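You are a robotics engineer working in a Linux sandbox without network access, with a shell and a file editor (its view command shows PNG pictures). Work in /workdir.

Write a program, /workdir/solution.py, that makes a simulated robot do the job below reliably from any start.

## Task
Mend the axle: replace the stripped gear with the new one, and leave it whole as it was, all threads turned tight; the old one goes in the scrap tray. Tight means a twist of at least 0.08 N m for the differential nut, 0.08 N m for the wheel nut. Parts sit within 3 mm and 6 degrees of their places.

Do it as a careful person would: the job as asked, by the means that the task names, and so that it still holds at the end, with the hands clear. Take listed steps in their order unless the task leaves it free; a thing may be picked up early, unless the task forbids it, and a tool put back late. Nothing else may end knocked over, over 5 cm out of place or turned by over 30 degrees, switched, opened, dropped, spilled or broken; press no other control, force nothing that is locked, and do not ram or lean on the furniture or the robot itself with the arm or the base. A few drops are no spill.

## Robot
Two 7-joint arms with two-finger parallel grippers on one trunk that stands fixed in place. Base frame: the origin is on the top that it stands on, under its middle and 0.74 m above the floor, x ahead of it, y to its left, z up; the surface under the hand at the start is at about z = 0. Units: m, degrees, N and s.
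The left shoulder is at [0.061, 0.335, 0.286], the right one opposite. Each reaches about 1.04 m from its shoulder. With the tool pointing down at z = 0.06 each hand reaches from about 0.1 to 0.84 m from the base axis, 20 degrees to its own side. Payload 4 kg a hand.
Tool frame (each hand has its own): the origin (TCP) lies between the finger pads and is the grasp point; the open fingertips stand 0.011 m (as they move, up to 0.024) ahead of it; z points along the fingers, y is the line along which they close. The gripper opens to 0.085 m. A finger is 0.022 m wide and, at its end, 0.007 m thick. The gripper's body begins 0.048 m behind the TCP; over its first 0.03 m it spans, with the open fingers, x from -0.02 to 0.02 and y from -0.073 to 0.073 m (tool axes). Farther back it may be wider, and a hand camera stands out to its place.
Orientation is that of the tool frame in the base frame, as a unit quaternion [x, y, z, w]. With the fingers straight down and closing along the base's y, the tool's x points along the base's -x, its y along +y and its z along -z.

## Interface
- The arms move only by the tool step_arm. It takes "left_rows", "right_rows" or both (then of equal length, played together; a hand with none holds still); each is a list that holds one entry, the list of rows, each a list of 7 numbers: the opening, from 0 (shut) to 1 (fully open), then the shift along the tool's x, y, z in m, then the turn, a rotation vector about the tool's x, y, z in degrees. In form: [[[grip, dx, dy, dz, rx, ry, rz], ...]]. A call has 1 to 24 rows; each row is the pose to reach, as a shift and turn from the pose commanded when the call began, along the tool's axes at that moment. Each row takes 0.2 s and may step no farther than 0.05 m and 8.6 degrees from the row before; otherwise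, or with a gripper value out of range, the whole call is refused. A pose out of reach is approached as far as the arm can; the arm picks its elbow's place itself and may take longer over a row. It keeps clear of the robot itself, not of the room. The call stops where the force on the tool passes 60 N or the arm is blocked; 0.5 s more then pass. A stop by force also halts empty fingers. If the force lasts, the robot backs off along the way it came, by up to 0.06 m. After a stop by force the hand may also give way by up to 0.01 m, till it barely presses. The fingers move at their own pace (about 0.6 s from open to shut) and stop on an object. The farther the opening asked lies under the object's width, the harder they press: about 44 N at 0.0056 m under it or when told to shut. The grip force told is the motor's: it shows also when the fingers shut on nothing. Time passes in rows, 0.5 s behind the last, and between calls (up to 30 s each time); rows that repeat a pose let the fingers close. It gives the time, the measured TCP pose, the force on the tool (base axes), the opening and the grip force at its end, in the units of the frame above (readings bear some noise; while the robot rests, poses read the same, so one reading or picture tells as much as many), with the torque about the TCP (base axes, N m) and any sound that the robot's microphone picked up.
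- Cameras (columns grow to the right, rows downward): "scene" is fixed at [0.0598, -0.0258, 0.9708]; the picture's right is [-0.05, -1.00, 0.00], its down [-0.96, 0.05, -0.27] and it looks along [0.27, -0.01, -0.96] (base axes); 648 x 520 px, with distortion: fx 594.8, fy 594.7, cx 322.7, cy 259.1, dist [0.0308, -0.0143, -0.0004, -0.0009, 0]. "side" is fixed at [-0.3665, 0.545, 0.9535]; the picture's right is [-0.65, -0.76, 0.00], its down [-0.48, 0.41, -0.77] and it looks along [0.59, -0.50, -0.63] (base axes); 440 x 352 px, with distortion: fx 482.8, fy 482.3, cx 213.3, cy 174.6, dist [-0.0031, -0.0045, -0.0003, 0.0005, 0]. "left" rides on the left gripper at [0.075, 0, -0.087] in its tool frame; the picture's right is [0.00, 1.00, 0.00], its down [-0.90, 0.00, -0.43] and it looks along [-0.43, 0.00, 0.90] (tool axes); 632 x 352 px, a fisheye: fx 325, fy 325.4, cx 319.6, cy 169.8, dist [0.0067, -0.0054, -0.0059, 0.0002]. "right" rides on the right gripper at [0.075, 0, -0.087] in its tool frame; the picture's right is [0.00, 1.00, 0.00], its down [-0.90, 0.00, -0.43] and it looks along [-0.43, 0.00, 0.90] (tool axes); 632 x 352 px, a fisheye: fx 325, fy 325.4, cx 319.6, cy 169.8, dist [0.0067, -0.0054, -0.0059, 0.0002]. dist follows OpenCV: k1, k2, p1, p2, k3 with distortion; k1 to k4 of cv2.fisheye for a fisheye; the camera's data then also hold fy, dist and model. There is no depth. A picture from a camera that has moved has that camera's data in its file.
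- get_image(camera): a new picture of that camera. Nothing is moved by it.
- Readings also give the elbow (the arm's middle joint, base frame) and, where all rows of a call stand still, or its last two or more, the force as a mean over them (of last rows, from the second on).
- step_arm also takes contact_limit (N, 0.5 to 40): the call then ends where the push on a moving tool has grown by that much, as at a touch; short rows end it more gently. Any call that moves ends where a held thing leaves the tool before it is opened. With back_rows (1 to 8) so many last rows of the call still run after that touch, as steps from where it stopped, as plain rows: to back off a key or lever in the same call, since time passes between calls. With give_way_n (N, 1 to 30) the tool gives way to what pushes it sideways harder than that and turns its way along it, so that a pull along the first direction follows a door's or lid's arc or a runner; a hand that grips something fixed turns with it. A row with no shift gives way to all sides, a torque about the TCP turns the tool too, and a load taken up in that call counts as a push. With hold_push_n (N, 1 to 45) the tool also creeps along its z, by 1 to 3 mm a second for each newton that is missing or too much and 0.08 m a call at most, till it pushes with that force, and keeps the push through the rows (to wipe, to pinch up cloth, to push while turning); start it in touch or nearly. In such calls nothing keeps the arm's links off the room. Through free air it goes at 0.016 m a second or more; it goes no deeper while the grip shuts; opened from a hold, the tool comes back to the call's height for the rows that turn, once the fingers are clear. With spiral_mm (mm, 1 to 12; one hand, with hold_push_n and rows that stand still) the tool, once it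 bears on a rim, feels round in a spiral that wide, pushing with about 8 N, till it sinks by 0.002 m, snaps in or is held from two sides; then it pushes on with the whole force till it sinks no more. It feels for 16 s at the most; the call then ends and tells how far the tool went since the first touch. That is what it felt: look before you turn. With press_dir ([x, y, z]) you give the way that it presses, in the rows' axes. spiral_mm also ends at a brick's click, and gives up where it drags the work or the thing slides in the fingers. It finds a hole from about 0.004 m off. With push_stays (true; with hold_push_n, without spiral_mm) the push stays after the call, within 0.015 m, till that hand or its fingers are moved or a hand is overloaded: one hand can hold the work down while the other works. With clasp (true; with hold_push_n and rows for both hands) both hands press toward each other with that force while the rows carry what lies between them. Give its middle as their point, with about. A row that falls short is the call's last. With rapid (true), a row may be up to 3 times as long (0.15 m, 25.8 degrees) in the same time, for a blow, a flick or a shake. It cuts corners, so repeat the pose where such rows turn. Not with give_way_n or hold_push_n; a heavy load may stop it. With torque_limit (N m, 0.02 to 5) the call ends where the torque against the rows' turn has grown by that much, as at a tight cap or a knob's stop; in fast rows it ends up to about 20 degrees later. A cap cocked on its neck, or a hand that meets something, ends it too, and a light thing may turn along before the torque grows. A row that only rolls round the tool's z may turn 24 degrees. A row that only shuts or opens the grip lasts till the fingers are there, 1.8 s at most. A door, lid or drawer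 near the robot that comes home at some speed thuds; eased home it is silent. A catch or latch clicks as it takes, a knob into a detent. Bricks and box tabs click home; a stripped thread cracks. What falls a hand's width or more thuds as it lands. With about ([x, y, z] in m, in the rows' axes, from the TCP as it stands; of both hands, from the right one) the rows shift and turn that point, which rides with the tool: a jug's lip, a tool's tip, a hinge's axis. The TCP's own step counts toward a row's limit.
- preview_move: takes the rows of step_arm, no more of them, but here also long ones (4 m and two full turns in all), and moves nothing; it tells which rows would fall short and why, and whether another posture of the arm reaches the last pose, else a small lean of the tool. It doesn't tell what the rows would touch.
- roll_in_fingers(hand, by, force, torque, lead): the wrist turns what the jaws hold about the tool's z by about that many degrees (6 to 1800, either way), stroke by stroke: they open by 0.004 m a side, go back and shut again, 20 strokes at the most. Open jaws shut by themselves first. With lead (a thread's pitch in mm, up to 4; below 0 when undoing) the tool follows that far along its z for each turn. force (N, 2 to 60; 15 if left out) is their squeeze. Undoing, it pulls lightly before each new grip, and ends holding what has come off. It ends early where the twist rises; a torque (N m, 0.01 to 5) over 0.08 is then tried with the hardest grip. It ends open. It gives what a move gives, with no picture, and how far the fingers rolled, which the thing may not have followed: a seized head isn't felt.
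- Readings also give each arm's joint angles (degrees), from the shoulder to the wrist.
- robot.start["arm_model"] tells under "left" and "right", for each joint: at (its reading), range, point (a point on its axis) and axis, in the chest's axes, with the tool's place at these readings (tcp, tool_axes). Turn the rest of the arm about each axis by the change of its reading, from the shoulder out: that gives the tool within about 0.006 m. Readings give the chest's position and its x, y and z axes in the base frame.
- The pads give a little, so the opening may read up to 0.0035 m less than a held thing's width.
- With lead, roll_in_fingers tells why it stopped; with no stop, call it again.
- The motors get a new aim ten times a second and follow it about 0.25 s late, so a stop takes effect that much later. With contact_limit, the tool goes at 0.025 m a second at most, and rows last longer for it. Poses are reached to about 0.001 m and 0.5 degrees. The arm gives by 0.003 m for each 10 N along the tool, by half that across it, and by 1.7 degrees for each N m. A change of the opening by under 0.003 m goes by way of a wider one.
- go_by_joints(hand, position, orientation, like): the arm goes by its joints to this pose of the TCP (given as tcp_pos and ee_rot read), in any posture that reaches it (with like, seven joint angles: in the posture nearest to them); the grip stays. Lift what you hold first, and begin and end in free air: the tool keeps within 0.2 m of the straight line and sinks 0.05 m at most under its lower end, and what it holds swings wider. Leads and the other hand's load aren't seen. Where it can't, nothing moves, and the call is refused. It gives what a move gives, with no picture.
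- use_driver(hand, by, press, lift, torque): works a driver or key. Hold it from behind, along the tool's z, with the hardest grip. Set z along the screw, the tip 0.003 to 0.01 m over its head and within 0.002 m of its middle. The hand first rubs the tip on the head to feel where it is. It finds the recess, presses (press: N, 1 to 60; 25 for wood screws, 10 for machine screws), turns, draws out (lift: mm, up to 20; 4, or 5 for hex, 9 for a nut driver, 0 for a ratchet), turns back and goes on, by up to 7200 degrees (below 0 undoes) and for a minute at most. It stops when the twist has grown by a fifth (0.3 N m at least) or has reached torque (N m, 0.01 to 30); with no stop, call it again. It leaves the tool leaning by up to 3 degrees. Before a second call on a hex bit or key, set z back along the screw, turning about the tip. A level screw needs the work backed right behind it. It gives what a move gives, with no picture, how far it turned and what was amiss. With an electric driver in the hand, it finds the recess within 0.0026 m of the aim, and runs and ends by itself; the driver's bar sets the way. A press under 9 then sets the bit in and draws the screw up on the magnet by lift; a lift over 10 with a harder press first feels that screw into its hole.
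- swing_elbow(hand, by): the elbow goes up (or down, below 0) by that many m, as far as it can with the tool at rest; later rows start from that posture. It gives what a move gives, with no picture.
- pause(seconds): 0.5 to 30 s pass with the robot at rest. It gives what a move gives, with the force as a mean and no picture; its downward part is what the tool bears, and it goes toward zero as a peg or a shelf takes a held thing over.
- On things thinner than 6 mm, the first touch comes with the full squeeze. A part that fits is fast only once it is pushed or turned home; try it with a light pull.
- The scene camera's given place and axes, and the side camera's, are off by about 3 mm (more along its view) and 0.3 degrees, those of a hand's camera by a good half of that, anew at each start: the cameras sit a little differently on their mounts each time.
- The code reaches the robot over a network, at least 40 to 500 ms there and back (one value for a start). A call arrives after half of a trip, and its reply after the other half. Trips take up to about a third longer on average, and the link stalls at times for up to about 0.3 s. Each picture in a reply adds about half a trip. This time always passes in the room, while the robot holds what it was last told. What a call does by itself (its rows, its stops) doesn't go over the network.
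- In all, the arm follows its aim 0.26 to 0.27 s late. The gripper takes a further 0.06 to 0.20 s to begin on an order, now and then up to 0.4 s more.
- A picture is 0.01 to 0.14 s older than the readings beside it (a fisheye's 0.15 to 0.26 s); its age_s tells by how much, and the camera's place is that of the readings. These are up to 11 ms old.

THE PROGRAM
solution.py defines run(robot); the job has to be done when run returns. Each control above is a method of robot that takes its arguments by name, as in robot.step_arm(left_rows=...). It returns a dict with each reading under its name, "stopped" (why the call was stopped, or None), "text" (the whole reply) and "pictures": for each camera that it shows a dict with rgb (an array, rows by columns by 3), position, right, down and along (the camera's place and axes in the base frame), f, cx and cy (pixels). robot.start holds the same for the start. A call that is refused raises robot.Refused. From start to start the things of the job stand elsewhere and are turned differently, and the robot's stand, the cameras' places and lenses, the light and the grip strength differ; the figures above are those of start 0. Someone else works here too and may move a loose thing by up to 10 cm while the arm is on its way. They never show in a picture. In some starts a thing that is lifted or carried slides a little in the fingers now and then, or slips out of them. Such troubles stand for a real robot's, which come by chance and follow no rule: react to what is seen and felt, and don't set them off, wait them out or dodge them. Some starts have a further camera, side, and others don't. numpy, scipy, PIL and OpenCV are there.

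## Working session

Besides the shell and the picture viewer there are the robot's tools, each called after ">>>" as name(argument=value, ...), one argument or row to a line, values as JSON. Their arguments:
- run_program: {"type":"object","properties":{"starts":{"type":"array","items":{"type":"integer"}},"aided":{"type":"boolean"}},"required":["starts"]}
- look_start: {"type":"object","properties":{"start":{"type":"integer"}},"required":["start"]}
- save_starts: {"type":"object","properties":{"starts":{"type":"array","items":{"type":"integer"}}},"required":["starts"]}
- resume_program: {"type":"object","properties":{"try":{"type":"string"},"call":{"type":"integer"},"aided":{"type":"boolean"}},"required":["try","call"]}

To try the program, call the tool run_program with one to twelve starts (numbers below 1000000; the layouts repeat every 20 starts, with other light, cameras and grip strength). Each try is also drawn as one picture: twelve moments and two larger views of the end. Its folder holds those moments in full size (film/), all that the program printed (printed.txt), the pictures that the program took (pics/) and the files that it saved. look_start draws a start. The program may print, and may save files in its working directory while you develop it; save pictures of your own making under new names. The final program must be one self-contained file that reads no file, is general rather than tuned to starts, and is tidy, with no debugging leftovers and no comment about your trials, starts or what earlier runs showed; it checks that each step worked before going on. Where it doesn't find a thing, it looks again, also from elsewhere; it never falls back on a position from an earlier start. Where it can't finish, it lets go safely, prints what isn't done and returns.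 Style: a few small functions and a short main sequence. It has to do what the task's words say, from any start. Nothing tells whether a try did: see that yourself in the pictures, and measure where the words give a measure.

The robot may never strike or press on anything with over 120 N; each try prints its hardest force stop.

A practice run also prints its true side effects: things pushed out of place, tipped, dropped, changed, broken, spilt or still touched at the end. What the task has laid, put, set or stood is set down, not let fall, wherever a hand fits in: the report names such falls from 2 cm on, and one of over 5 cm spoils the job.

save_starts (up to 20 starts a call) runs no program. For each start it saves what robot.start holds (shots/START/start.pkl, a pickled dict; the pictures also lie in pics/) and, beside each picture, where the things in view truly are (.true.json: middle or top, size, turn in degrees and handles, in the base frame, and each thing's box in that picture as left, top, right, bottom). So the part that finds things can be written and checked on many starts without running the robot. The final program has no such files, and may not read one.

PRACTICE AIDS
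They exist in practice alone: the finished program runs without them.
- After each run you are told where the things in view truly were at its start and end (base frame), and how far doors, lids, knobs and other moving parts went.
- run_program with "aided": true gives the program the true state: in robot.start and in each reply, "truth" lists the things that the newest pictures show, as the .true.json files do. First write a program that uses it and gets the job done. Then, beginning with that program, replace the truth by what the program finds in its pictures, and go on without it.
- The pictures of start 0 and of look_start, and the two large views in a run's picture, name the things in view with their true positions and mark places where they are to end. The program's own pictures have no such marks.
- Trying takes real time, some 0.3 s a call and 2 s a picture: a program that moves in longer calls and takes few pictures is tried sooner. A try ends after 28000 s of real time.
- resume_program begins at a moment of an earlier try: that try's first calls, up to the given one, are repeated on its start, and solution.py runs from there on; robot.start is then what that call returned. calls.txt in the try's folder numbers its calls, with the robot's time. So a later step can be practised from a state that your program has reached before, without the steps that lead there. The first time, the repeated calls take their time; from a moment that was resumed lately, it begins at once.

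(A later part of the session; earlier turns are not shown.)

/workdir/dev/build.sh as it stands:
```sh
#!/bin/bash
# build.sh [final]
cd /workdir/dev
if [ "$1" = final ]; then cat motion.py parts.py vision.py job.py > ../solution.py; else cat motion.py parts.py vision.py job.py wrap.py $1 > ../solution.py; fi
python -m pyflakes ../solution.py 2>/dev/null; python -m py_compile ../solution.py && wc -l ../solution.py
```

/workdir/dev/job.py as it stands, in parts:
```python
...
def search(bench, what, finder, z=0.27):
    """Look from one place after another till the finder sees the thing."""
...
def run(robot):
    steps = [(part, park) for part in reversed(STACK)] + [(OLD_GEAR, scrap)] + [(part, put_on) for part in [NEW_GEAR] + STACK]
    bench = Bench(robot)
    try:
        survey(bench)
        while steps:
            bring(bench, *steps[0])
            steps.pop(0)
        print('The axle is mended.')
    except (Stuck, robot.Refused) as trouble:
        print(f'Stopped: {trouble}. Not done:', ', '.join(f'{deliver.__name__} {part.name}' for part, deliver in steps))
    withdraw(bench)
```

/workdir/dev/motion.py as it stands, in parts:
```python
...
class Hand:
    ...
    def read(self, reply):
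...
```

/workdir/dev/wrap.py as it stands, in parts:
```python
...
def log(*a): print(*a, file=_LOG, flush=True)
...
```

```bash
cd /workdir; show(){ n=$(grep -n "$2" runs/$1/log.txt | head -1 | cut -d: -f1); sed -n "$((n-$3)),$((n+$4))p" runs/$1/log.txt | sed -E 's/ J\[[^]]*\] ey[-0-9.]*//; s/\(left hand\)|\(right hand\)//; s/  +/ /g' | cut -c1-190; }; echo "--126"; show 032_start126 'screw_down missed' 14 48; echo "--132 gear"; show 032_start132 'put_on missed new gear' 16 22
```

```text
--126
335 t600 fetch/pick_up/rise/go L [321.4 94.1 47.2] yaw180 tl[-0.1 -0.1] F[0.5, 0.1, 0.3] Mz0.0 g19.8/32 
336 t601 put_on/travel/rise/go L [318.8 92.7 169.9] yaw180 tl[-0. -0.1] F[0.8, 0.2, -0.5] Mz0.0 g19.8/31 
337 t603 put_on/travel/go L [320.6 92.6 169. ] yaw-84 tl[0.2 0. ] F[0.5, 0.5, 0.3] Mz-0.01 g19.8/31 
338 t605 put_on/travel/go L [232. 41.2 167.1] yaw-84 tl[0.2 0. ] F[-0.1, 0.4, 0.0] Mz-0.01 g19.8/32 
339 t605 put_on/held_offset/look PIC left differential nut
 T differential nut [0.232, 0.042, 0.147] yaw -69.0 tilt 0 [0.142, 0.151]
 fit differential nut [231.9 41.8 140.7] by [-0. 0.3 -0. ] edge 0.39 colour 0.79
340 t606 put_on/slide_down/reach/go L [232.9 41.2 149.6] yaw-84 tl[0.2 0. ] F[0.1, 0.5, 0.4] Mz0.0 g19.8/31 
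341 t607 put_on/slide_down/reach/go L [232.7 41. 149.9] yaw-84 tl[0.2 0. ] F[-0.1, 0.0, 0.1] Mz0.02 g19.8/31 
342 t608 put_on/slide_down/reach/go L [232.7 41. 149.9] yaw-84 tl[0.2 0. ] F[0.1, -0.3, 0.0] Mz0.02 g19.8/32 
343 t609 put_on/slide_down/reach/go L [232.1 40.2 150.1] yaw-84 tl[0.2 0. ] F[-0.2, -0.8, -1.0] Mz0.01 g19.8/32 
344 t612 put_on/slide_down/go L [233.1 39.2 126.2] yaw-84 tl[0.2 0. ] F[-0.3, -0.1, 0.6] Mz0.0 g19.8/32 row 9 : TOUCH 
345 t620 put_on/screw_down/turn L [233.8 39.6 125.1] yaw-36 tl[0. 0.] F[-0.6, 2.3, 5.3] Mz0.03 g19.8/32 
346 t622 put_on/screw_down/rise/go L [233.7 39.6 125.1] yaw-36 tl[0. 0.] F[0.5, 0.9, -1.8] Mz-0.01 g19.8/32 
 !! screw_down missed differential nut
347 t623 put_on/lift_off/rise/go L [233.7 39.6 125.2] yaw-36 tl[ 0.1 -0. ] F[0.4, 1.4, -1.3] Mz0.01 g19.8/31 row 3 : TOUCH 
 !! lift_off missed differential nut
348 t624 put_on/let_go/set_gap L [233.9 39.3 125.3] yaw-36 tl[ 0.1 -0. ] F[0.5, -0.1, 0.3] Mz-0.02 g37.9/0 
349 t625 put_on/look_at_shaft/travel/rise/go L [234.4 39.4 168.1] yaw-36 tl[ 0.1 -0. ] F[0.3, 0.0, -0.2] Mz-0.01 g37.9/0 
350 t626 put_on/look_at_shaft/travel/go L [234.4 39.3 167.9] yaw-36 tl[ 0.1 -0. ] F[-0.5, -0.1, 0.1] Mz0.02 g37.9/0 
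351 t626 put_on/look_at_shaft/look PIC left differential nut
 T differential nut [0.233, 0.04, 0.104] yaw -20.0 tilt 0 [0.1, 0.109]
 fit differential nut [232.6 40.6 98.3] by [ 0. 0. -6.7] edge 0.38 colour 0.85
 !! put_on missed differential nut
352 t627 fetch/look_at_shaft/travel/go L [233.1 40.7 166.7] yaw-36 tl[ 0.1 -0. ] F[0.6, -0.1, -0.2] Mz-0.01 g37.9/0 
353 t627 fetch/look_at_shaft/look PIC left differential nut
 fit differential nut [232.6 40.6 99.2] by [ 0. 0. -5.8] edge 0.36 colour 0.85
354 t628 fetch/travel/go L [231.5 40.8 167.9] yaw-36 tl[ 0.1 -0. ] F[0.1, 0.1, -0.4] Mz-0.02 g37.9/0 
355 t629 fetch/take_off/grip/reach/go L [231.7 42.5 135.8] yaw-36 tl[-0.2 0.2] F[-0.1, -0.2, 0.0] Mz-0.04 g37.9/0 
356 t630 fetch/take_off/grip/reach/go L [232.5 41.8 135.8] yaw-36 tl[-0.2 0.2] F[0.5, 0.4, -0.1] Mz0.03 g37.9/0 
357 t631 fetch/take_off/grip/reach/go L [232.3 40.2 135.6] yaw-36 tl[-0.2 0.2] F[-0.1, 0.2, -0.5] Mz-0.03 g37.9/0 
358 t632 fetch/take_off/grip/go L [232.6 40.1 125.6] yaw-36 tl[-0.2 0.2] F[0.3, -0.5, 0.0] Mz-0.03 g37.9/0 
359 t633 fetch/take_off/grip/reach/go L [232.6 40.2 125.9] yaw-36 tl[-0.2 0.2] F[-0.2, 0.0, 0.3] Mz-0.01 g37.9/0 
360 t634 fetch/take_off/grip/set_gap L [232.7 40.3 125.9] yaw-36 tl[-0.1 0.3] F[-1.3, -0.5, 0.9] Mz-0.02 g19.4/32 
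361 t640 fetch/take_off/unscrew/turn L [232.4 39.7 129.4] yaw-84 tl[-0.1 0.1] F[0.5, -0.6, 0.0] Mz0.02 g19.4/32 
362 t641 fetch/take_off/unscrew/lift_off/rise/go L [232.9 40.1 133.4] yaw-84 tl[-0. 0.2] F[0.0, 0.0, 0.4] Mz-0.03 g19.4/32 
363 t643 fetch/take_off/unscrew/lift_off/go L [232.7 40.3 153.2] yaw-84 tl[-0.2 -0. ] F[0.6, -0.4, -0.7] Mz0.04 g19.4/32 
364 t644 put_on/travel/rise/go L [232.7 40.4 169.8] yaw-84 tl[-0. 0.2] F[0.0, -0.6, -0.2] Mz-0.01 g19.4/32 
365 t645 put_on/travel/go L [233. 40.7 167.9] yaw-84 tl[-0.1 0.1] F[0.0, -0.3, -0.2] Mz0.01 g19.4/31 
366 t645 put_on/held_offset/look PIC left differential nut
 T differential nut [0.233, 0.04, 0.146] yaw -69.0 tilt 0 [0.142, 0.151]
 fit differential nut [233. 40.6 141.5] by [ 0. -0.1 -0. ] edge 0.37 colour 0.85
367 t646 put_on/slide_down/reach/go L [232. 41.5 149.5] yaw-84 tl[-0. 0.2] F[-1.1, 1.1, -0.7] Mz-0.02 g19.4/31 
368 t646 put_on/slide_down/reach/go L [232.4 40.3 149.9] yaw-84 tl[-0. 0.2] F[-0.9, 0.2, -0.2] Mz0.01 g19.4/32 
369 t649 put_on/slide_down/go L [232.9 40.2 127.5] yaw-84 tl[-0. 0.2] F[1.0, 0.3, 0.9] Mz-0.04 g19.4/32 row 9 : TOUCH 
370 t658 put_on/screw_down/turn L [232.9 40.3 125.7] yaw-36 tl[ 0.1 -0. ] F[1.9, 2.9, 3.7] Mz0.01 g19.4/31 
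371 t659 put_on/screw_down/rise/go L [232.9 40.2 125.8] yaw-36 tl[0.1 0.1] F[3.2, -0.3, -7.6] Mz0.04 g19.4/32 
372 t666 put_on/screw_down/regrip L [233. 40.1 127.7] yaw-84 tl[0.2 0. ] F[-0.6, -0.3, 0.3] Mz-0.01 g37.9/0 
373 t671 put_on/screw_down/turn L [232.5 40.5 127.4] yaw-36 tl[0. 0.1] F[-0.5, 4.4, 0.1] Mz-0.02 g19.6/13 
374 t676 put_on/screw_down/regrip L [233.2 40. 125.5] yaw-84 tl[0.2 0.1] F[-0.3, 0.0, -0.6] Mz0.04 g37.5/0 
375 t681 put_on/screw_down/turn L [233. 40. 125.2] yaw-36 tl[-0.1 0. ] F[-2.5, 4.4, 0.7] Mz-0.01 g19.6/16 
376 t687 put_on/screw_down/regrip L [232.9 39.5 124.7] yaw-84 tl[0.1 0.1] F[0.3, -0.2, 1.0] Mz-0.01 g37.7/0 
377 t692 put_on/screw_down/turn L [233.1 39.9 124.9] yaw-36 tl[-0.1 -0.2] F[2.0, 0.0, 1.8] Mz0.02 g19.2/15 
378 t698 put_on/screw_down/regrip L [231.9 40. 124.1] yaw-84 tl[-0.2 -0. ] F[0.4, -0.2, 1.2] Mz0.03 g38.1/0 
379 t703 put_on/screw_down/turn L [232.9 40.1 123.4] yaw-35 tl[0.3 0. ] F[4.9, 1.6, 2.5] Mz0.01 g19.4/15 
380 t708 put_on/screw_down/regrip L [232.5 40.4 122.4] yaw-84 tl[-0.1 -0.1] F[0.5, 0.3, -0.3] Mz0.02 g38.0/0 
381 t713 put_on/screw_down/turn L [232.6 40.5 122. ] yaw-36 tl[ 0.1 -0.1] F[-1.3, 0.0, 1.8] Mz0.0 g19.8/15 
382 t719 put_on/screw_down/regrip L [232.2 41.6 121.6] yaw-84 tl[0.3 0. ] F[0.2, 0.0, 0.3] Mz-0.02 g38.0/0 
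383 t722 put_on/screw_down/turn L [232.6 39.9 121.4] yaw58 tl[ 0.4 -0.2] F[2.0, -0.6, 2.2] Mz0.0 g19.6/16 
384 t727 put_on/screw_down/regrip L [231.2 40.8 120.4] yaw-84 tl[ 0.1 -0.1] F[0.1, 0.3, -0.2] Mz0.03 g38.0/0 
385 t730 put_on/screw_down/turn L [233.3 40. 120.3] yaw-138 tl[-0.1 -0.1] F[0.3, 0.0, -1.2] Mz-0.04 g19.5/15 row 12 : the torque grew by the amount asked 
386 t732 put_on/screw_down/tighten/regrip L [233.5 41.6 121.1] yaw-170 tl[-0.1 0.1] F[0.9, 0.7, 0.1] Mz-0.03 g38.0/0 
387 t734 put_on/screw_down/tighten/turn L [233.6 40. 121. ] yaw-177 tl[0. 0.] F[0.1, -0.3, 0.9] Mz-0.06 g19.5/40 row 5 : the torque grew by the amount asked 
--132 gear
234 t452 put_on/held_offset/look PIC right new gear
 T new gear [0.233, 0.04, 0.15] yaw -89.0 tilt 2 [0.145, 0.155]
 fit new gear [233.5 40.3 146.2] by [ 0.3 0. -0. ] edge 0.27 colour 0.77
235 t453 put_on/slide_down/reach/go R [233.9 40.8 145.9] yaw-180 tl[ 0. -0.2] F[-0.6, -0.4, -0.7] Mz0.02 g49.7/21 ['head pan, tilt: [1.3, 62.2]']
236 t454 put_on/slide_down/reach/go R [235. 40.6 145.8] yaw-180 tl[ 0. -0.2] F[-0.4, -1.1, 0.0] Mz-0.01 g49.7/21 ['head pan, tilt: [1.3, 62.2]']
237 t455 put_on/slide_down/reach/go R [234.8 39.5 145.8] yaw-180 tl[ 0. -0.2] F[-0.4, -0.6, -0.1] Mz0.0 g49.7/22 ['head pan, tilt: [1.3, 62.2]']
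238 t456 put_on/slide_down/reach/go R [234.8 39.6 147. ] yaw-180 tl[ 0. -0.1] F[0.3, -0.5, -0.3] Mz0.03 g49.7/21 ['head pan, tilt: [1.3, 62.2]']
239 t456 put_on/slide_down/reach/go R [234.8 39.5 146.8] yaw-180 tl[ 0. -0.2] F[0.0, 0.2, 0.6] Mz0.04 g49.7/21 ['head pan, tilt: [1.3, 62.2]']
240 t461 put_on/slide_down/go R [234.4 39.8 91.5] yaw-180 tl[ 0. -0.2] F[0.1, 2.0, -0.6] Mz-0.01 g49.7/21 row 20 : TOUCH ['head pan, tilt: [1.3, 62.2]']
241 t470 put_on/slide_down/feel_round R [233.3 39.5 74.6] yaw180 tl[0.8 0.5] F[1.3, 0.9, 0.1] Mz0.01 g49.2/21 row 2 : it sank and bears again, or is held from two sides ['the right tool went
242 t471 put_on/let_go/set_gap R [233.3 39.5 74.5] yaw180 tl[0.7 0.5] F[-1.0, -0.5, 0.3] Mz0.0 g67.3/0 ['head pan, tilt: [1.3, 62.2]']
243 t472 put_on/look_at_shaft/travel/rise/go R [233.4 40.3 170.8] yaw180 tl[0.8 0.6] F[0.6, -0.5, 0.0] Mz-0.03 g67.3/0 ['head pan, tilt: [1.3, 62.2]']
244 t473 put_on/look_at_shaft/travel/go R [233.4 40.3 169.8] yaw180 tl[-0.1 0.1] F[-0.5, -0.1, -0.3] Mz-0.01 g67.3/0 ['head pan, tilt: [1.3, 62.2]']
245 t473 put_on/look_at_shaft/look PIC right new gear
 T new gear [0.233, 0.04, 0.056] yaw -90.0 tilt 0 [0.052, 0.06]
 fit new gear [233.7 39.8 55.3] by [ 0. 0. -28.7] edge 0.55 colour 0.86
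 !! put_on missed new gear
246 t475 fetch/hand_for/use/rise/go R [231.4 39. 280.5] yaw180 tl[-0.2 0.1] F[-0.2, 0.0, 0.6] Mz0.02 g67.3/0 ['head pan, tilt: [1.3, 62.2]']
247 t479 fetch/hand_for/use/rest/ready/repose R [ 359.6 -301.9 360.2] yaw180 tl[0. 0.] F[0.5, 0.7, -0.4] Mz-0.04 g67.3/0 ['head pan, tilt: [1.3, 62.2]']
248 t481 fetch/hand_for/use/rest/repose R [ 299.6 -335.4 620.5] yaw-180 tl[36.7 0.3] F[-0.1, 0.3, 0.1] Mz0.0 g67.3/0 ['head pan, tilt: [1.3, 62.2]']
249 t483 fetch/hand_for/use/ready/repose L [359.9 301.7 359.3] yaw-180 tl[ 0. -0.2] F[-1.2, 0.7, 1.1] Mz0.03 g67.6/0 ['head pan, tilt: [1.3, 62.2]']
250 t486 fetch/hand_for/use/repose L [293.1 39.5 280. ] yaw-180 tl[-0.3 -0.1] F[-0.3, 0.2, -0.2] Mz0.0 g67.6/0 ['head pan, tilt: [1.3, 62.2]']
251 t488 fetch/look_at_shaft/travel/go L [235.9 40.7 168.6] yaw-180 tl[ 0.2 -0.1] F[-0.3, -0.3, 0.2] Mz0.02 g67.6/0 ['head pan, tilt: [1.3, 62.2]']
252 t488 fetch/look_at_shaft/look PIC left new gear
 fit new gear [233.3 39.6 52.4] by [ 0. 0. -31.6] edge 0.56 colour 0.90
253 t489 fetch/travel/go L [235.2 39.6 167.7] yaw-180 tl[ 0.2 -0.1] F[0.1, -0.7, 0.8] Mz-0.02 g67.6/0 ['head pan, tilt: [1.3, 62.2]']
254 t490 fetch/take_off/grip/reach/go L [234.2 39. 80.7] yaw-180 tl[ 0.2 -0.1] F[0.3, 0.3, 0.6] Mz0.0 g67.6/0 ['head pan, tilt: [1.3, 62.2]']
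255 t491 fetch/take_off/grip/reach/go L [234.1 39. 80.6] yaw-180 tl[ 0.2 -0.1] F[0.5, 0.4, -0.6] Mz-0.02 g67.6/0 ['head pan, tilt: [1.3, 62.2]']
256 t492 fetch/take_off/grip/go L [233.1 40.3 74.2] yaw-180 tl[0.2 0. ] F[-1.0, 0.3, -0.2] Mz-0.02 g67.6/0 ['head pan, tilt: [1.3, 62.2]']
257 t493 fetch/take_off/grip/reach/go L [233.3 40. 74.5] yaw-180 tl[ 0.2 -0.1] F[0.5, 0.4, 0.4] Mz0.02 g67.6/0 ['head pan, tilt: [1.3, 62.2]']
258 t494 fetch/take_off/grip/set_gap L [233.3 40. 74.6] yaw180 tl[ 0.2 -0.1] F[0.7, 0.7, -0.1] Mz-0.04 g49.1/21 ['head pan, tilt: [1.3, 62.2]']
259 t496 fetch/take_off/lift_off/rise/go L [233.2 39.9 77.6] yaw180 tl[ 0.3 -0.1] F[1.9, 0.7, -1.1] Mz-0.02 g49.1/21 ['head pan, tilt: [1.3, 62.2]']
260 t500 fetch/take_off/lift_off/go L [232.3 40. 148. ] yaw180 tl[ 0.2 -0.1] F[-0.2, 0.1, -0.8] Mz0.0 g49.1/21 ['head pan, tilt: [1.3, 62.2]']
261 t501 put_on/travel/rise/go L [232.3 39.3 168.2] yaw180 tl[ 0.3 -0.2] F[0.2, -0.3, -0.2] Mz0.01 g49.1/21 ['head pan, tilt: [1.3, 62.2]']
262 t501 put_on/travel/go L [232.5 38.8 167.3] yaw-180 tl[0.2 0.3] F[0.9, -0.3, -1.3] Mz0.0 g49.1/21 ['head pan, tilt: [1.3, 62.2]']
263 t501 put_on/held_offset/look PIC left new gear
 T new gear [0.232, 0.039, 0.148] yaw -89.0 tilt 0 [0.144, 0.153]
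 fit new gear [231.8 38.8 145. ] by [-0.7 -0. -0. ] edge 0.28 colour 0.80
264 t503 put_on/slide_down/reach/go L [232.5 40.4 146.2] yaw-180 tl[0.2 0.3] F[0.3, 0.0, 0.2] Mz-0.01 g49.1/21 ['head pan, tilt: [1.3, 62.2]']
```

```bash
cd /workdir; show(){ n=$(grep -n "$2" runs/$1/log.txt | head -1 | cut -d: -f1); sed -n "$((n-$3)),$((n+$4))p" runs/$1/log.txt | sed -E 's/ J\[[^]]*\] ey[-0-9.]*//; s/\(left hand\)|\(right hand\)//; s/  +/ /g' | cut -c1-170; }; echo "--125"; show 032_start125 'DROPPED' 6 24; echo "--132"; show 032_start132 'DROPPED' 14 16; echo '--131'; show 032_start131 'grip missed' 8 14
```

```text
--125
274 t527 fetch/pick_up/grip/reach/go L [415.3 22.5 35.3] yaw180 tl[-0. -0.1] F[0.0, 0.4, 0.2] Mz-0.01 g36.7/0 
275 t528 fetch/pick_up/grip/go L [415.2 24.1 28.9] yaw180 tl[-0.1 -0.1] F[0.7, -0.1, 0.4] Mz0.03 g36.7/0 
276 t528 fetch/pick_up/grip/reach/go L [415.4 24. 28.9] yaw180 tl[-0.1 -0.1] F[-0.1, -0.1, 0.3] Mz0.0 g36.7/0 
277 t530 fetch/pick_up/grip/set_gap L [415.3 23.6 28.5] yaw180 tl[ 0.1 -0. ] F[0.1, 0.0, 1.0] Mz0.03 g17.8/18 
278 t531 fetch/pick_up/rise/go L [415.9 24.4 48.7] yaw180 tl[ 0.1 -0. ] F[0.2, -0.6, -0.1] Mz-0.02 g17.8/18 
279 t532 put_on/travel/rise/go L [414.3 22.4 166.2] yaw180 tl[ 0.5 -0.2] F[0.2, -0.2, 0.6] Mz0.02 g10.0/0 row 4 : the held thing left the tool ['heard: thud']
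 !! DROPPED in put_on thrust bearing
280 t535 L [414.3 22.4 166.2] yaw180 tl[ 0.5 -0.2] F[0.1, -0.7, 1.1] Mz0.02 g36.0/0 
281 t536 fetch/travel/go L [413.7 22.8 168.5] yaw180 tl[0. 0.] F[0.4, 0.7, -1.0] Mz-0.03 g36.0/0 
282 t536 fetch/look PIC left thrust bearing
 T thrust bearing [0.393, 0.076, 0.011] yaw -56.0 tilt 54 [0.002, 0.02]
 fit stripped gear [262.2 -98.1 6. ] by [ 0.6 -1.3 0. ] edge 0.16 colour 0.84
 !! confirm missed thrust bearing
 fit thrust bearing [415.2 25.8 0. ] by [0.9 3.4 0. ] edge 0.08 colour 0.03
 !! confirm missed thrust bearing
 fit thrust bearing [ 514.8 -145.5 2. ] by [ 2.8 -3.1 0. ] edge 0.07 colour 0.99
 fit thrust bearing [392.7 74.9 2. ] by [-0.9 -0.2 0. ] edge 0.40 colour 0.97
 fit spring [374.7 -67.6 2. ] by [ 0.2 -0.9 0. ] edge 0.39 colour 0.92
 fit differential nut [376.2 -15.7 2. ] by [ 0.3 -0.2 0. ] edge 0.49 colour 0.97
 fit wheel [373.5 103.4 2. ] by [0.2 0.2 0. ] edge 0.88 colour 0.78
 fit wheel nut [375.1 38.2 2. ] by [0.1 0.1 0. ] edge 0.62 colour 0.99
 fit thrust bearing [ 514.8 -145.5 2. ] by [ 2.8 -3.1 0. ] edge 0.07 colour 0.99
 fit thrust bearing [392.7 74.9 2. ] by [-0.9 -0.2 0. ] edge 0.40 colour 0.97
 !! fetch missed thrust bearing
283 t538 fetch/travel/go L [393.1 75.5 166.5] yaw180 tl[0. 0.] F[-0.8, 0.1, 0.1] Mz0.02 g36.0/0 
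284 t538 fetch/look PIC left thrust bearing
 fit stripped gear [261.6 -98.5 6. ] by [ 0. -1.7 0. ] edge 0.54 colour 0.98
 fit thrust bearing [391.4 75.3 2. ] by [-1.3 0.4 0. ] edge 0.34 colour 0.70
 fit spring [374.4 -68. 2. ] by [-0.2 -1.2 0. ] edge 0.36 colour 0.94
 fit differential nut [376.1 -16.3 2. ] by [ 0.1 -0.8 0. ] edge 0.51 colour 0.99
 fit wheel [373.3 103.1 2. ] by [ 0. -0.2 0. ] edge 0.88 colour 0.88
--132
 70 t180 fetch/take_off/grip/reach/go L [233.4 40. 128.2] yaw-180 tl[-0.1 -0.1] F[-0.4, 0.5, -0.1] Mz0.01 g72.2/0 ['head pan, tilt: [1.3, 62.2]']
 71 t181 fetch/take_off/grip/go L [233.1 40.4 98. ] yaw-180 tl[-0.1 -0.1] F[0.6, -0.7, 0.2] Mz-0.01 g72.2/0 ['head pan, tilt: [1.3, 62.2]']
 72 t182 fetch/take_off/grip/reach/go L [233.3 40.3 98.3] yaw-180 tl[-0.1 -0.1] F[0.3, -0.4, 0.8] Mz0.01 g72.2/0 ['head pan, tilt: [1.3, 62.2]']
 73 t183 fetch/take_off/grip/set_gap L [234.4 40.1 98.5] yaw-180 tl[ 0. -0.1] F[0.9, -1.1, 1.5] Mz0.03 g53.9/20 ['head pan, tilt: [1.3, 62.2]']
 74 t184 fetch/take_off/lift_off/rise/go L [233.8 40. 101.3] yaw-180 tl[ 0. -0.2] F[3.0, -0.3, -2.0] Mz0.01 g53.9/20 ['head pan, tilt: [1.3, 62.2]']
 75 t188 fetch/take_off/lift_off/go L [234.1 40.2 161.1] yaw-180 tl[ 0. -0.2] F[-0.2, -0.7, 0.1] Mz-0.01 g53.9/21 ['head pan, tilt: [1.3, 62.2]']
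 76 t189 park/travel/rise/go L [233.9 39.7 168.1] yaw-180 tl[-0.1 -0.1] F[-0.2, 0.3, 0.9] Mz-0.02 g53.9/21 ['head pan, tilt: [1.3, 62.2]']
 77 t191 park/travel/go L [324. 105.6 167.1] yaw-180 tl[-0.1 -0.1] F[0.4, -0.3, 0.2] Mz0.0 g50.0/2 ['head pan, tilt: [1.3, 62.2]', 'heard: thud']
 78 t191 park/look PIC left wheel
 T foam wheel [0.323, 0.107, 0.026] yaw -106.0 tilt 0 [0.003, 0.048]
 fit wheel nut [324.2 39. 2. ] by [0.2 0.2 0. ] edge 0.61 colour 0.97
 fit new gear [248. 205.6 15. ] by [ 0.3 -0.5 0. ] edge 0.30 colour 0.87
 !! is_bare missed wheel
 79 t192 park/travel/go L [324. 105.3 167.2] yaw-180 tl[-0.1 -0.1] F[0.0, -0.4, -0.1] Mz-0.03 g45.6/0 row 2 : the held thing left the tool ['head pan, tilt: [1.3, 62.2]']
 !! DROPPED in park wheel
 80 t194 L [324.1 105.4 167.2] yaw-180 tl[-0.1 -0.1] F[-1.2, 0.5, -0.3] Mz-0.02 g72.3/0 ['head pan, tilt: [1.3, 62.2]']
 81 t195 fetch/travel/go L [324.2 105.3 168.4] yaw-180 tl[ 0. -0.1] F[-0.4, 0.5, 0.2] Mz0.0 g72.3/0 ['head pan, tilt: [1.3, 62.2]']
 82 t195 fetch/look PIC left wheel
 T differential hub [0.233, 0.04, 0.068] yaw -90.0 tilt 0 [0.06, 0.076]
 T thrust bearing [0.233, 0.04, 0.079] yaw -90.0 tilt 0 [0.076, 0.082]
 T differential spring [0.233, 0.04, 0.088] yaw -90.0 tilt 0 [0.082, 0.093]
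 T foam wheel [0.323, 0.107, 0.024] yaw -106.0 tilt 0 [0.002, 0.046]
 T differential nut [0.233, 0.04, 0.098] yaw -90.0 tilt 0 [0.094, 0.103]
 fit wheel [323.1 106.3 0. ] by [-0.9 1. 0. ] edge 0.87 colour 0.93
 fit wheel nut [324.3 38.4 2. ] by [ 0.3 -0.3 0. ] edge 0.59 colour 0.98
 fit new gear [248.2 205.6 15. ] by [ 0.4 -0.5 0. ] edge 0.34 colour 0.89
 fit wheel [323.8 106.3 2. ] by [ 0. -0.3 0. ] edge 0.89 colour 0.93
 83 t196 fetch/pick_up/travel/go L [324.1 106.4 168. ] yaw-180 tl[-0.1 -0.1] F[0.9, -0.7, 0.3] Mz0.02 g72.3/0 ['head pan, tilt: [1.3, 62.2]']
 84 t197 fetch/pick_up/go L [322.7 106.5 96.3] yaw-180 tl[-0.1 -0.1] F[-0.2, -1.3, 0.3] Mz0.0 g72.3/0 ['head pan, tilt: [1.3, 62.2]']
 85 t197 fetch/pick_up/look PIC left wheel
 fit wheel [323.5 106.2 2. ] by [-0.4 -0.1 0. ] edge 0.86 colour 0.76
--131
241 t460 fetch/pick_up/grip/reach/go L [411.8 73.1 45. ] yaw-180 tl[0.2 0.1] F[-0.3, -0.3, 0.3] Mz0.03 g39.7/0 
242 t461 fetch/pick_up/grip/reach/go L [411.6 73.1 45.1] yaw-180 tl[0.2 0.1] F[0.7, -0.5, -0.8] Mz0.01 g39.7/0 
243 t462 fetch/pick_up/grip/reach/go L [412.8 72.5 44.9] yaw-180 tl[0.2 0.1] F[0.9, -0.2, 0.2] Mz-0.01 g39.7/0 
244 t463 fetch/pick_up/grip/go L [413.3 72.4 31.8] yaw-180 tl[0.2 0.1] F[0.6, 0.6, 0.1] Mz0.02 g39.7/0 
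245 t464 fetch/pick_up/grip/reach/go L [413.2 72.4 32. ] yaw-180 tl[0.2 0.1] F[-0.4, -0.5, -0.7] Mz0.02 g39.7/0 
246 t465 fetch/pick_up/grip/reach/go L [412.1 72.9 32. ] yaw-180 tl[0.2 0.1] F[-0.7, 0.1, -0.9] Mz0.01 g39.7/0 
247 t466 fetch/pick_up/grip/set_gap L [412.2 72.9 32. ] yaw-180 tl[0.2 0.1] F[-0.3, 0.0, -0.4] Mz0.01 g13.6/0 
248 t467 fetch/pick_up/grip/set_gap L [412.2 72.9 32. ] yaw-180 tl[0.2 0.1] F[0.8, -0.5, 0.0] Mz-0.01 g39.6/0 
 !! grip missed hub
 !! fetch missed hub
249 t468 fetch/travel/rise/go L [414. 71.7 171.6] yaw-180 tl[0.2 0.1] F[0.4, -0.4, -0.1] Mz0.0 g39.6/0 
250 t469 fetch/travel/go L [410.8 70.7 167.1] yaw180 tl[-0.2 -0.1] F[-0.2, -0.6, -0.8] Mz0.04 g39.6/0 
251 t469 fetch/look PIC left hub
 fit stripped gear [ 295.1 -195.2 6. ] by [ 0.5 -1.9 0. ] edge 0.54 colour 0.97
 fit hub [411.2 73.8 2. ] by [1.7 3.6 0. ] edge 0.06 colour 0.02
 !! confirm missed hub
 fit hub [449.3 104.6 2. ] by [-1.2 0.6 0. ] edge 0.45 colour 0.99
 fit thrust bearing [408.4 9.7 2. ] by [ 0.3 -1. 0. ] edge 0.53 colour 0.98
 fit spring [373.5 95.8 2. ] by [ 0.5 -0.1 0. ] edge 0.35 colour 0.84
 fit differential nut [373.5 45.5 2. ] by [ 0.3 -0.5 0. ] edge 0.49 colour 0.95
 fit wheel [373.7 -75.7 2. ] by [ 0.3 -1.6 0. ] edge 0.88 colour 0.73
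 fit wheel nut [374.8 -9.7 2. ] by [ 0.9 -0.4 0. ] edge 0.64 colour 0.97
 fit hub [449.3 104.6 2. ] by [-1.2 0.6 0. ] edge 0.45 colour 0.99
```

```bash
cd /workdir; python - <<'EOF'
import glob, re, numpy as np
seat = {'new gear':52,'stripped gear':52,'hub':60,'thrust bearing':76,'spring':82,'differential nut':94,'wheel':64,'wheel nut':108.7}
res = {}; pulls = []
for d in sorted(glob.glob('runs/02[56]*') + glob.glob('runs/03[012]*')):
    if d.endswith(('031_start112', '031_start113')): continue
    try: L = open(d + '/log.txt').read().split('\n')
    except: continue
    for i, l in enumerate(L):
        if 'put_on/look_at_shaft/look PIC' in l:
            f = next((x for x in L[i+1:i+12] if x.strip().startswith('fit')), None)
            m = re.match(r'\s+fit (.*?) \[(.*?)\] by .* edge (\S+) colour (\S+)', f)
            z = float(m[2].split()[2]) - seat[m[1]]
            res.setdefault(m[1], []).append((z, float(m[3]), float(m[4]), d[5:]))
        if 'put_on/screw_down/rise/go' in l:
            pulls.append((float(re.search(r'F\[.*?, .*?, (.*?)\]', l)[1]), d[5:]))
for k, v in res.items():
    z = np.array([a[0] for a in v]); ok = np.abs(z) < 4.2
    print(f'{k:18s} n{len(v)} mean {z[ok].mean():.1f} sd {z[ok].std():.1f} top', np.round(np.sort(z)[-5:], 1), 'low edge', np.sort([a[1] for a in v])[:3], 'low col', np.sort([a[2] for a in v])[:3])
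p = np.sort([a[0] for a in pulls]); print(len(p), np.percentile(p, [0, 10, 50, 90]), p[-12:])
EOF
```

```text
new gear           n49 mean -0.6 sd 1.0 top [ 1.1  3.3  5.  52.3 57.1] low edge [0.14 0.25 0.27] low col [0.25 0.3  0.41]
hub                n44 mean -0.9 sd 0.8 top [0.1 0.1 0.1 0.3 0.5] low edge [0.35 0.35 0.35] low col [0.72 0.74 0.75]
thrust bearing     n43 mean -1.0 sd 1.2 top [0.7 0.8 0.8 1.2 1.3] low edge [0.29 0.31 0.31] low col [0.75 0.77 0.78]
spring             n47 mean -1.6 sd 1.1 top [-0.2 -0.2 -0.2  0.2  0.9] low edge [0.17 0.19 0.19] low col [0.02 0.02 0.02]
differential nut   n41 mean -1.0 sd 0.7 top [-0.2 -0.2  0.2  0.3  4.3] low edge [0.34 0.34 0.35] low col [0.65 0.65 0.67]
wheel              n39 mean 0.1 sd 0.6 top [0.9 1.1 1.1 1.1 1.1] low edge [0.57 0.61 0.67] low col [0.69 0.72 0.72]
wheel nut          n39 mean -0.6 sd 0.6 top [0.1 0.2 0.3 0.9 1.1] low edge [0.37 0.41 0.45] low col [0.82 0.82 0.84]
80 [-10.8   -8.8   -6.7   -3.88] [-4.3 -4.1 -4.1 -3.9 -3.7 -3.3 -3.2 -3.2 -3.  -3.  -2.8 -1.8]
```

```bash
cd /workdir/dev; python - <<'EOF'
s = open('job.py').read()
old = '''        print(f'Stopped: {trouble}. Not done:', ', '.join(f'{deliver.__name__} {part.name}' for part, deliver in steps))
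'''
new = '''        undone = [f'{deliver.__name__} the {part.name}'.replace('_', ' ') for part, deliver in steps]
        print(f'Stopped: {trouble}. Not done: {", ".join(undone)}.')
'''
assert old in s
open('job.py', 'w').write(s.replace(old, new))
EOF
./build.sh final; cd ..; python - <<'EOF'
import ast, re
src = open('solution.py').read(); t = ast.parse(src)
names = set()
for n in ast.walk(t):
    if isinstance(n, (ast.FunctionDef, ast.ClassDef)): names.add(n.name)
    if isinstance(n, ast.Attribute) and isinstance(n.ctx, ast.Store): names.add(n.attr)
for n in t.body:
    if isinstance(n, ast.Assign):
        names |= {x.id for x in ast.walk(n.targets[0]) if isinstance(x, ast.Name)}
print('used once:', [n for n in names if len(re.findall(r'\b' + n + r'\b', src)) < 2])
print('longest line', max(map(len, src.split('\n'))), 'longest function', max((n.end_lineno - n.lineno, n.name) for n in ast.walk(t) if isinstance(n, ast.FunctionDef)))
EOF
grep -n 'open(\|truth\|pickle\|import \|#' solution.py; cp solution.py dev/final_v2.py; md5sum solution.py
```

```text
840 ../solution.py
used once: ['run']
longest line 129 longest function (20, 'play')
5:import cv2
6:import numpy as np
7:from scipy.spatial.transform import Rotation as Rot
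53:# ---------------------------------------------------------------- one arm
178:# ---------------------------------------------------------------- the kit
221:# ---------------------------------------------------------------- seeing
375:# ---------------------------------------------------------------- the bench
546:# ---------------------------------------------------------------- taking hold
669:# ---------------------------------------------------------------- putting down
723:# ---------------------------------------------------------------- building up
799:# ---------------------------------------------------------------- the job
9d6c9a758f3c5637f1609abf466a234f  solution.py
```

>>> run_program(
  starts=[134,135,136,137,138,139,140,141,142,143,144,145],
)

```text
start 134: the program ran to its end; ended at 837 s after 440 calls; force stops 0; side effects: none; picture: runs/033_start134/film.png
truly, at the start (base frame, m): new gear middle [0.248, 0.155, 0.019], turned -90.0 degrees; foam wheel middle [0.233, -0.01, 0.086], turned -90.0 degrees; wheel nut middle [0.233, -0.01, 0.115], turned -90.0 degrees; stripped gear middle [0.233, -0.01, 0.056], turned -90.0 degrees; scrap tray top [0.264, -0.157, 0.006], turned 52.0 degrees; leaflet middle [0.54, -0.047, 0.133], turned -93.0 degrees; drive cup middle [0.333, 0.42, 0.015], turned -90.0 degrees; small bearing carrier middle [0.26, 0.38, 0.008], turned -90.0 degrees; small bearing carrier middle [0.26, 0.435, 0.008], turned -90.0 degrees; scrap tray middle [0.264, -0.157, 0.013], turned -128.0 degrees; belt pulley middle [0.333, 0.485, 0.009], turned -90.0 degrees; upper gear case middle [0.178, 0.409, 0.013], turned -90.0 degrees; large bearing carrier middle [0.268, 0.49, 0.008], turned -90.0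 degrees
truly, at the end (base frame, m): new gear middle [0.233, -0.01, 0.056], turned -90.0 degrees; foam wheel middle [0.233, -0.01, 0.086], turned -90.0 degrees; wheel nut middle [0.233, -0.01, 0.115], turned -91.0 degrees; stripped gear middle [0.263, -0.155, 0.01], turned -128.0 degrees; scrap tray top [0.264, -0.157, 0.006], turned 52.0 degrees; scrap tray middle [0.264, -0.157, 0.013], turned -128.0 degrees; leaflet middle [0.54, -0.047, 0.133], turned -93.0 degrees
The axle is mended.

start 135: the program ran to its end; ended at 939 s after 453 calls; force stops 0; side effects: none; picture: runs/033_start135/film.png
truly, at the start (base frame, m): new gear middle [0.198, 0.205, 0.019], turned -90.0 degrees; foam wheel middle [0.183, 0.04, 0.086], turned -90.0 degrees; wheel nut middle [0.183, 0.04, 0.115], turned -90.0 degrees; stripped gear middle [0.183, 0.04, 0.056], turned -90.0 degrees; scrap tray top [0.194, -0.109, 0.006], turned 106.0 degrees; leaflet middle [0.491, 0.003, 0.133], turned -88.0 degrees; scrap tray middle [0.194, -0.109, 0.013], turned -74.0 degrees; drive cup middle [0.283, 0.47, 0.015], turned -90.0 degrees
truly, at the end (base frame, m): new gear middle [0.183, 0.04, 0.056], turned -91.0 degrees; foam wheel middle [0.183, 0.04, 0.086], turned -90.0 degrees; wheel nut middle [0.183, 0.04, 0.115], turned -82.0 degrees; stripped gear middle [0.193, -0.11, 0.01], turned -74.0 degrees; scrap tray top [0.194, -0.109, 0.006], turned 106.0 degrees; scrap tray middle [0.194, -0.109, 0.013], turned -74.0 degrees; leaflet middle [0.491, 0.003, 0.133], turned -88.0 degrees
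The axle is mended.

start 136: the program ran to its end; ended at 860 s after 460 calls; force stops 0; side effects: none; picture: runs/033_start136/film.png
truly, at the start (base frame, m): new gear middle [0.248, 0.205, 0.019], turned -90.0 degrees; foam wheel middle [0.233, 0.04, 0.086], turned -90.0 degrees; wheel nut middle [0.233, 0.04, 0.115], turned -90.0 degrees; stripped gear middle [0.233, 0.04, 0.056], turned -90.0 degrees; scrap tray top [0.273, -0.1, 0.006], turned 56.0 degrees; leaflet middle [0.541, 0.062, 0.133], turned -88.0 degrees; scrap tray middle [0.273, -0.1, 0.013], turned -124.0 degrees; drive cup middle [0.333, 0.47, 0.015], turned -90.0 degrees; small bearing carrier middle [0.26, 0.43, 0.008], turned -90.0 degrees; small bearing carrier middle [0.26, 0.485, 0.008], turned -90.0 degrees; upper gear case middle [0.178, 0.459, 0.013], turned -90.0 degrees; belt pulley middle [0.333, 0.535, 0.009], turned -90.0 degrees; large bearing carrier middle [0.268, 0.54, 0.008], turned -90.0 degrees
truly, at the end (base frame, m): new gear middle [0.233, 0.04, 0.056], turned -89.0 degrees; foam wheel middle [0.233, 0.04, 0.086], turned -89.0 degrees; wheel nut middle [0.233, 0.04, 0.115], turned 37.0 degrees; stripped gear middle [0.271, -0.098, 0.01], turned -116.0 degrees; scrap tray top [0.273, -0.1, 0.006], turned 56.0 degrees; scrap tray middle [0.273, -0.1, 0.013], turned -124.0 degrees; leaflet middle [0.541, 0.062, 0.133], turned -88.0 degrees
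The axle is mended.

start 137: the program ran to its end; ended at 829 s after 411 calls; force stops 0; side effects: none; picture: runs/033_start137/film.png
truly, at the start (base frame, m): new gear middle [0.298, 0.155, 0.019], turned -90.0 degrees; foam wheel middle [0.283, -0.01, 0.086], turned -90.0 degrees; wheel nut middle [0.283, -0.01, 0.115], turned -90.0 degrees; stripped gear middle [0.283, -0.01, 0.056], turned -90.0 degrees; scrap tray top [0.412, -0.153, 0.006], turned 89.0 degrees; scrap tray middle [0.412, -0.153, 0.013], turned -91.0 degrees; leaflet middle [0.597, 0.061, 0.133], turned -92.0 degrees; small bearing carrier middle [0.31, 0.38, 0.008], turned -90.0 degrees; drive cup middle [0.383, 0.42, 0.015], turned -90.0 degrees; small bearing carrier middle [0.31, 0.435, 0.008], turned -90.0 degrees; upper gear case middle [0.228, 0.409, 0.013], turned -90.0 degrees
truly, at the end (base frame, m): new gear middle [0.283, -0.01, 0.056], turned -89.0 degrees; foam wheel middle [0.283, -0.009, 0.086], turned -90.0 degrees; wheel nut middle [0.283, -0.01, 0.115], turned -73.0 degrees; stripped gear middle [0.412, -0.152, 0.01], turned -91.0 degrees; scrap tray top [0.412, -0.153, 0.006], turned 89.0 degrees; scrap tray middle [0.412, -0.153, 0.013], turned -91.0 degrees; leaflet middle [0.597, 0.061, 0.133], turned -92.0 degrees
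The axle is mended.

start 138: the program ran to its end; ended at 891 s after 443 calls; force stops 0; side effects: none; picture: runs/033_start138/film.png
truly, at the start (base frame, m): new gear middle [0.298, 0.155, 0.019], turned -90.0 degrees; foam wheel middle [0.283, -0.01, 0.086], turned -90.0 degrees; wheel nut middle [0.283, -0.01, 0.115], turned -90.0 degrees; stripped gear middle [0.283, -0.01, 0.056], turned -90.0 degrees; scrap tray top [0.391, -0.111, 0.006], turned 72.0 degrees; scrap tray middle [0.391, -0.111, 0.013], turned -108.0 degrees; leaflet middle [0.592, 0.002, 0.133], turned -89.0 degrees
truly, at the end (base frame, m): new gear middle [0.283, -0.01, 0.056], turned -90.0 degrees; foam wheel middle [0.283, -0.01, 0.086], turned -104.0 degrees; wheel nut middle [0.283, -0.01, 0.115], turned -95.0 degrees; stripped gear middle [0.39, -0.11, 0.01], turned -107.0 degrees; scrap tray top [0.391, -0.111, 0.006], turned 72.0 degrees; scrap tray middle [0.391, -0.111, 0.013], turned -108.0 degrees; leaflet middle [0.592, 0.002, 0.133], turned -89.0 degrees
The axle is mended.

start 139: the program ran to its end; ended at 915 s after 442 calls; force stops 0; side effects: none; picture: runs/033_start139/film.png
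truly, at the start (base frame, m): new gear middle [0.148, 0.205, 0.019], turned -90.0 degrees; foam wheel middle [0.133, 0.04, 0.086], turned -90.0 degrees; wheel nut middle [0.133, 0.04, 0.115], turned -90.0 degrees; stripped gear middle [0.133, 0.04, 0.056], turned -90.0 degrees; scrap tray top [0.206, -0.125, 0.006], turned 54.0 degrees; leaflet middle [0.442, 0.018, 0.133], turned -90.0 degrees; scrap tray middle [0.206, -0.125, 0.013], turned -126.0 degrees; drive cup middle [0.233, 0.47, 0.015], turned -90.0 degrees; small bearing carrier middle [0.16, 0.43, 0.008], turned -90.0 degrees
truly, at the end (base frame, m): new gear middle [0.133, 0.04, 0.056], turned -89.0 degrees; foam wheel middle [0.133, 0.039, 0.086], turned -90.0 degrees; wheel nut middle [0.133, 0.04, 0.115], turned -46.0 degrees; stripped gear middle [0.206, -0.126, 0.01], turned -127.0 degrees; scrap tray top [0.206, -0.125, 0.006], turned 54.0 degrees; scrap tray middle [0.206, -0.125, 0.013], turned -126.0 degrees; leaflet middle [0.442, 0.018, 0.133], turned -90.0 degrees
The axle is mended.

start 140: the program ran to its end; ended at 742 s after 473 calls; force stops 0; side effects: none; picture: runs/033_start140/film.png
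truly, at the start (base frame, m): new gear middle [0.298, 0.155, 0.019], turned -90.0 degrees; foam wheel middle [0.283, -0.01, 0.086], turned -90.0 degrees; wheel nut middle [0.283, -0.01, 0.115], turned -90.0 degrees; stripped gear middle [0.283, -0.01, 0.056], turned -90.0 degrees; scrap tray top [0.268, -0.173, 0.006], turned 103.0 degrees; leaflet middle [0.588, -0.041, 0.133], turned -89.0 degrees; scrap tray middle [0.268, -0.173, 0.013], turned -77.0 degrees; small bearing carrier middle [0.31, 0.38, 0.008], turned -90.0 degrees; drive cup middle [0.383, 0.42, 0.015], turned -90.0 degrees
truly, at the end (base frame, m): new gear middle [0.283, -0.01, 0.056], turned -91.0 degrees; differential hub middle [0.283, -0.01, 0.068], turned -91.0 degrees; thrust bearing middle [0.283, -0.01, 0.079], turned -90.0 degrees; differential spring middle [0.235, 0.01, 0.01], turned 22.0 degrees; foam wheel middle [0.373, 0.055, 0.024], turned -90.0 degrees; differential nut middle [0.374, -0.065, 0.007], turned -173.0 degrees; wheel nut middle [0.375, -0.01, 0.008], turned -179.0 degrees; stripped gear middle [0.269, -0.176, 0.01], turned -76.0 degrees; scrap tray top [0.268, -0.175, 0.006], turned 111.0 degrees; leaflet middle [0.588, -0.041, 0.133], turned -89.0 degrees; small bearing carrier middle [0.31, 0.38, 0.008], turned -90.0 degrees; scrap tray middle [0.268, -0.175, 0.013], turned -69.0 degrees; upper gear case middle [0.228, 0.409, 0.013], turned -90.0 degrees; drive cup middle [0.383, 0.42, 0.015], turned -90.0 degrees; small bearing carrier middle [0.31, 0.435, 0.008], turned -90.0 degrees
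Stopped: the spring is nowhere to be seen. Not done: put on the spring, put on the differential nut, put on the wheel, put on the wheel nut.

start 141: the program ran to its end; ended at 827 s after 414 calls; force stops 0; side effects: none; picture: runs/033_start141/film.png
truly, at the start (base frame, m): new gear middle [0.248, 0.155, 0.019], turned -90.0 degrees; foam wheel middle [0.233, -0.01, 0.086], turned -90.0 degrees; wheel nut middle [0.233, -0.01, 0.115], turned -90.0 degrees; stripped gear middle [0.233, -0.01, 0.056], turned -90.0 degrees; scrap tray top [0.339, -0.116, 0.006], turned 128.0 degrees; leaflet middle [0.539, 0.02, 0.133], turned -92.0 degrees; scrap tray middle [0.339, -0.116, 0.013], turned -52.0 degrees; drive cup middle [0.333, 0.42, 0.015], turned -90.0 degrees; small bearing carrier middle [0.26, 0.38, 0.008], turned -90.0 degrees
truly, at the end (base frame, m): new gear middle [0.233, -0.01, 0.056], turned -90.0 degrees; foam wheel middle [0.233, -0.01, 0.086], turned -91.0 degrees; wheel nut middle [0.233, -0.01, 0.115], turned -88.0 degrees; stripped gear middle [0.338, -0.116, 0.01], turned -52.0 degrees; scrap tray top [0.339, -0.116, 0.006], turned 128.0 degrees; scrap tray middle [0.339, -0.116, 0.013], turned -52.0 degrees; leaflet middle [0.539, 0.02, 0.133], turned -92.0 degrees
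The axle is mended.

start 142: the program ran to its end; ended at 851 s after 453 calls; force stops 0; side effects: none; picture: runs/033_start142/film.png
truly, at the start (base frame, m): new gear middle [0.298, 0.155, 0.019], turned -90.0 degrees; foam wheel middle [0.283, -0.01, 0.086], turned -90.0 degrees; wheel nut middle [0.283, -0.01, 0.115], turned -90.0 degrees; stripped gear middle [0.283, -0.01, 0.056], turned -90.0 degrees; scrap tray top [0.321, -0.194, 0.006], turned 61.0 degrees; scrap tray middle [0.321, -0.194, 0.013], turned -119.0 degrees; leaflet middle [0.596, -0.005, 0.133], turned -89.0 degrees; small bearing carrier middle [0.31, 0.38, 0.008], turned -90.0 degrees
truly, at the end (base frame, m): new gear middle [0.283, -0.01, 0.056], turned -90.0 degrees; foam wheel middle [0.283, -0.01, 0.086], turned -48.0 degrees; wheel nut middle [0.283, -0.01, 0.115], turned -70.0 degrees; stripped gear middle [0.319, -0.194, 0.01], turned -118.0 degrees; scrap tray top [0.321, -0.194, 0.006], turned 61.0 degrees; scrap tray middle [0.321, -0.194, 0.013], turned -119.0 degrees; leaflet middle [0.596, -0.005, 0.133], turned -89.0 degrees
The axle is mended.

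start 143: the program ran to its end; ended at 956 s after 422 calls; force stops 0; side effects: none; picture: runs/033_start143/film.png
truly, at the start (base frame, m): new gear middle [0.148, 0.205, 0.019], turned -90.0 degrees; foam wheel middle [0.133, 0.04, 0.086], turned -90.0 degrees; wheel nut middle [0.133, 0.04, 0.115], turned -90.0 degrees; stripped gear middle [0.133, 0.04, 0.056], turned -90.0 degrees; scrap tray top [0.167, -0.138, 0.006], turned 59.0 degrees; leaflet middle [0.433, 0.013, 0.133], turned -91.0 degrees; scrap tray middle [0.167, -0.138, 0.013], turned -121.0 degrees; drive cup middle [0.233, 0.47, 0.015], turned -90.0 degrees; small bearing carrier middle [0.16, 0.43, 0.008], turned -90.0 degrees
truly, at the end (base frame, m): new gear middle [0.133, 0.04, 0.056], turned -89.0 degrees; foam wheel middle [0.133, 0.04, 0.086], turned -90.0 degrees; wheel nut middle [0.133, 0.04, 0.115], turned -60.0 degrees; stripped gear middle [0.166, -0.138, 0.01], turned -121.0 degrees; scrap tray top [0.167, -0.138, 0.006], turned 59.0 degrees; scrap tray middle [0.167, -0.138, 0.013], turned -121.0 degrees; leaflet middle [0.433, 0.013, 0.133], turned -91.0 degrees
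The axle is mended.

start 144: the program ran to its end; ended at 851 s after 410 calls; force stops 0; side effects: none; picture: runs/033_start144/film.png
truly, at the start (base frame, m): new gear middle [0.298, 0.205, 0.019], turned -90.0 degrees; foam wheel middle [0.283, 0.04, 0.086], turned -90.0 degrees; wheel nut middle [0.283, 0.04, 0.115], turned -90.0 degrees; stripped gear middle [0.283, 0.04, 0.056], turned -90.0 degrees; scrap tray top [0.256, -0.088, 0.006], turned 76.0 degrees; leaflet middle [0.581, 0.093, 0.133], turned -90.0 degrees; small bearing carrier middle [0.31, 0.43, 0.008], turned -90.0 degrees; drive cup middle [0.383, 0.47, 0.015], turned -90.0 degrees; small bearing carrier middle [0.31, 0.485, 0.008], turned -90.0 degrees; scrap tray middle [0.256, -0.088, 0.013], turned -104.0 degrees; upper gear case middle [0.228, 0.459, 0.013], turned -90.0 degrees; belt pulley middle [0.383, 0.535, 0.009], turned -90.0 degrees; large bearing carrier middle [0.318, 0.54, 0.008], turned -90.0 degrees
truly, at the end (base frame, m): new gear middle [0.283, 0.04, 0.056], turned -89.0 degrees; foam wheel middle [0.283, 0.04, 0.086], turned -91.0 degrees; wheel nut middle [0.283, 0.04, 0.115], turned -65.0 degrees; stripped gear middle [0.255, -0.088, 0.01], turned -104.0 degrees; scrap tray top [0.256, -0.088, 0.006], turned 76.0 degrees; scrap tray middle [0.256, -0.088, 0.013], turned -104.0 degrees; leaflet middle [0.581, 0.093, 0.133], turned -90.0 degrees
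The axle is mended.

start 145: the program ran to its end; ended at 830 s after 430 calls; force stops 0; side effects: none; picture: runs/033_start145/film.png
truly, at the start (base frame, m): new gear middle [0.298, 0.205, 0.019], turned -90.0 degrees; foam wheel middle [0.283, 0.04, 0.086], turned -90.0 degrees; wheel nut middle [0.283, 0.04, 0.115], turned -90.0 degrees; stripped gear middle [0.283, 0.04, 0.056], turned -90.0 degrees; scrap tray top [0.262, -0.096, 0.006], turned 80.0 degrees; leaflet middle [0.592, 0.067, 0.133], turned -89.0 degrees; scrap tray middle [0.262, -0.096, 0.013], turned -100.0 degrees; drive cup middle [0.383, 0.47, 0.015], turned -90.0 degrees; small bearing carrier middle [0.31, 0.43, 0.008], turned -90.0 degrees; small bearing carrier middle [0.31, 0.485, 0.008], turned -90.0 degrees; belt pulley middle [0.383, 0.535, 0.009], turned -90.0 degrees
truly, at the end (base frame, m): new gear middle [0.283, 0.04, 0.056], turned -90.0 degrees; foam wheel middle [0.283, 0.04, 0.086], turned -90.0 degrees; wheel nut middle [0.283, 0.04, 0.115], turned -67.0 degrees; stripped gear middle [0.262, -0.096, 0.01], turned -100.0 degrees; scrap tray top [0.262, -0.096, 0.006], turned 80.0 degrees; scrap tray middle [0.262, -0.096, 0.013], turned -100.0 degrees; leaflet middle [0.592, 0.067, 0.133], turned -89.0 degrees
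The axle is mended.
```

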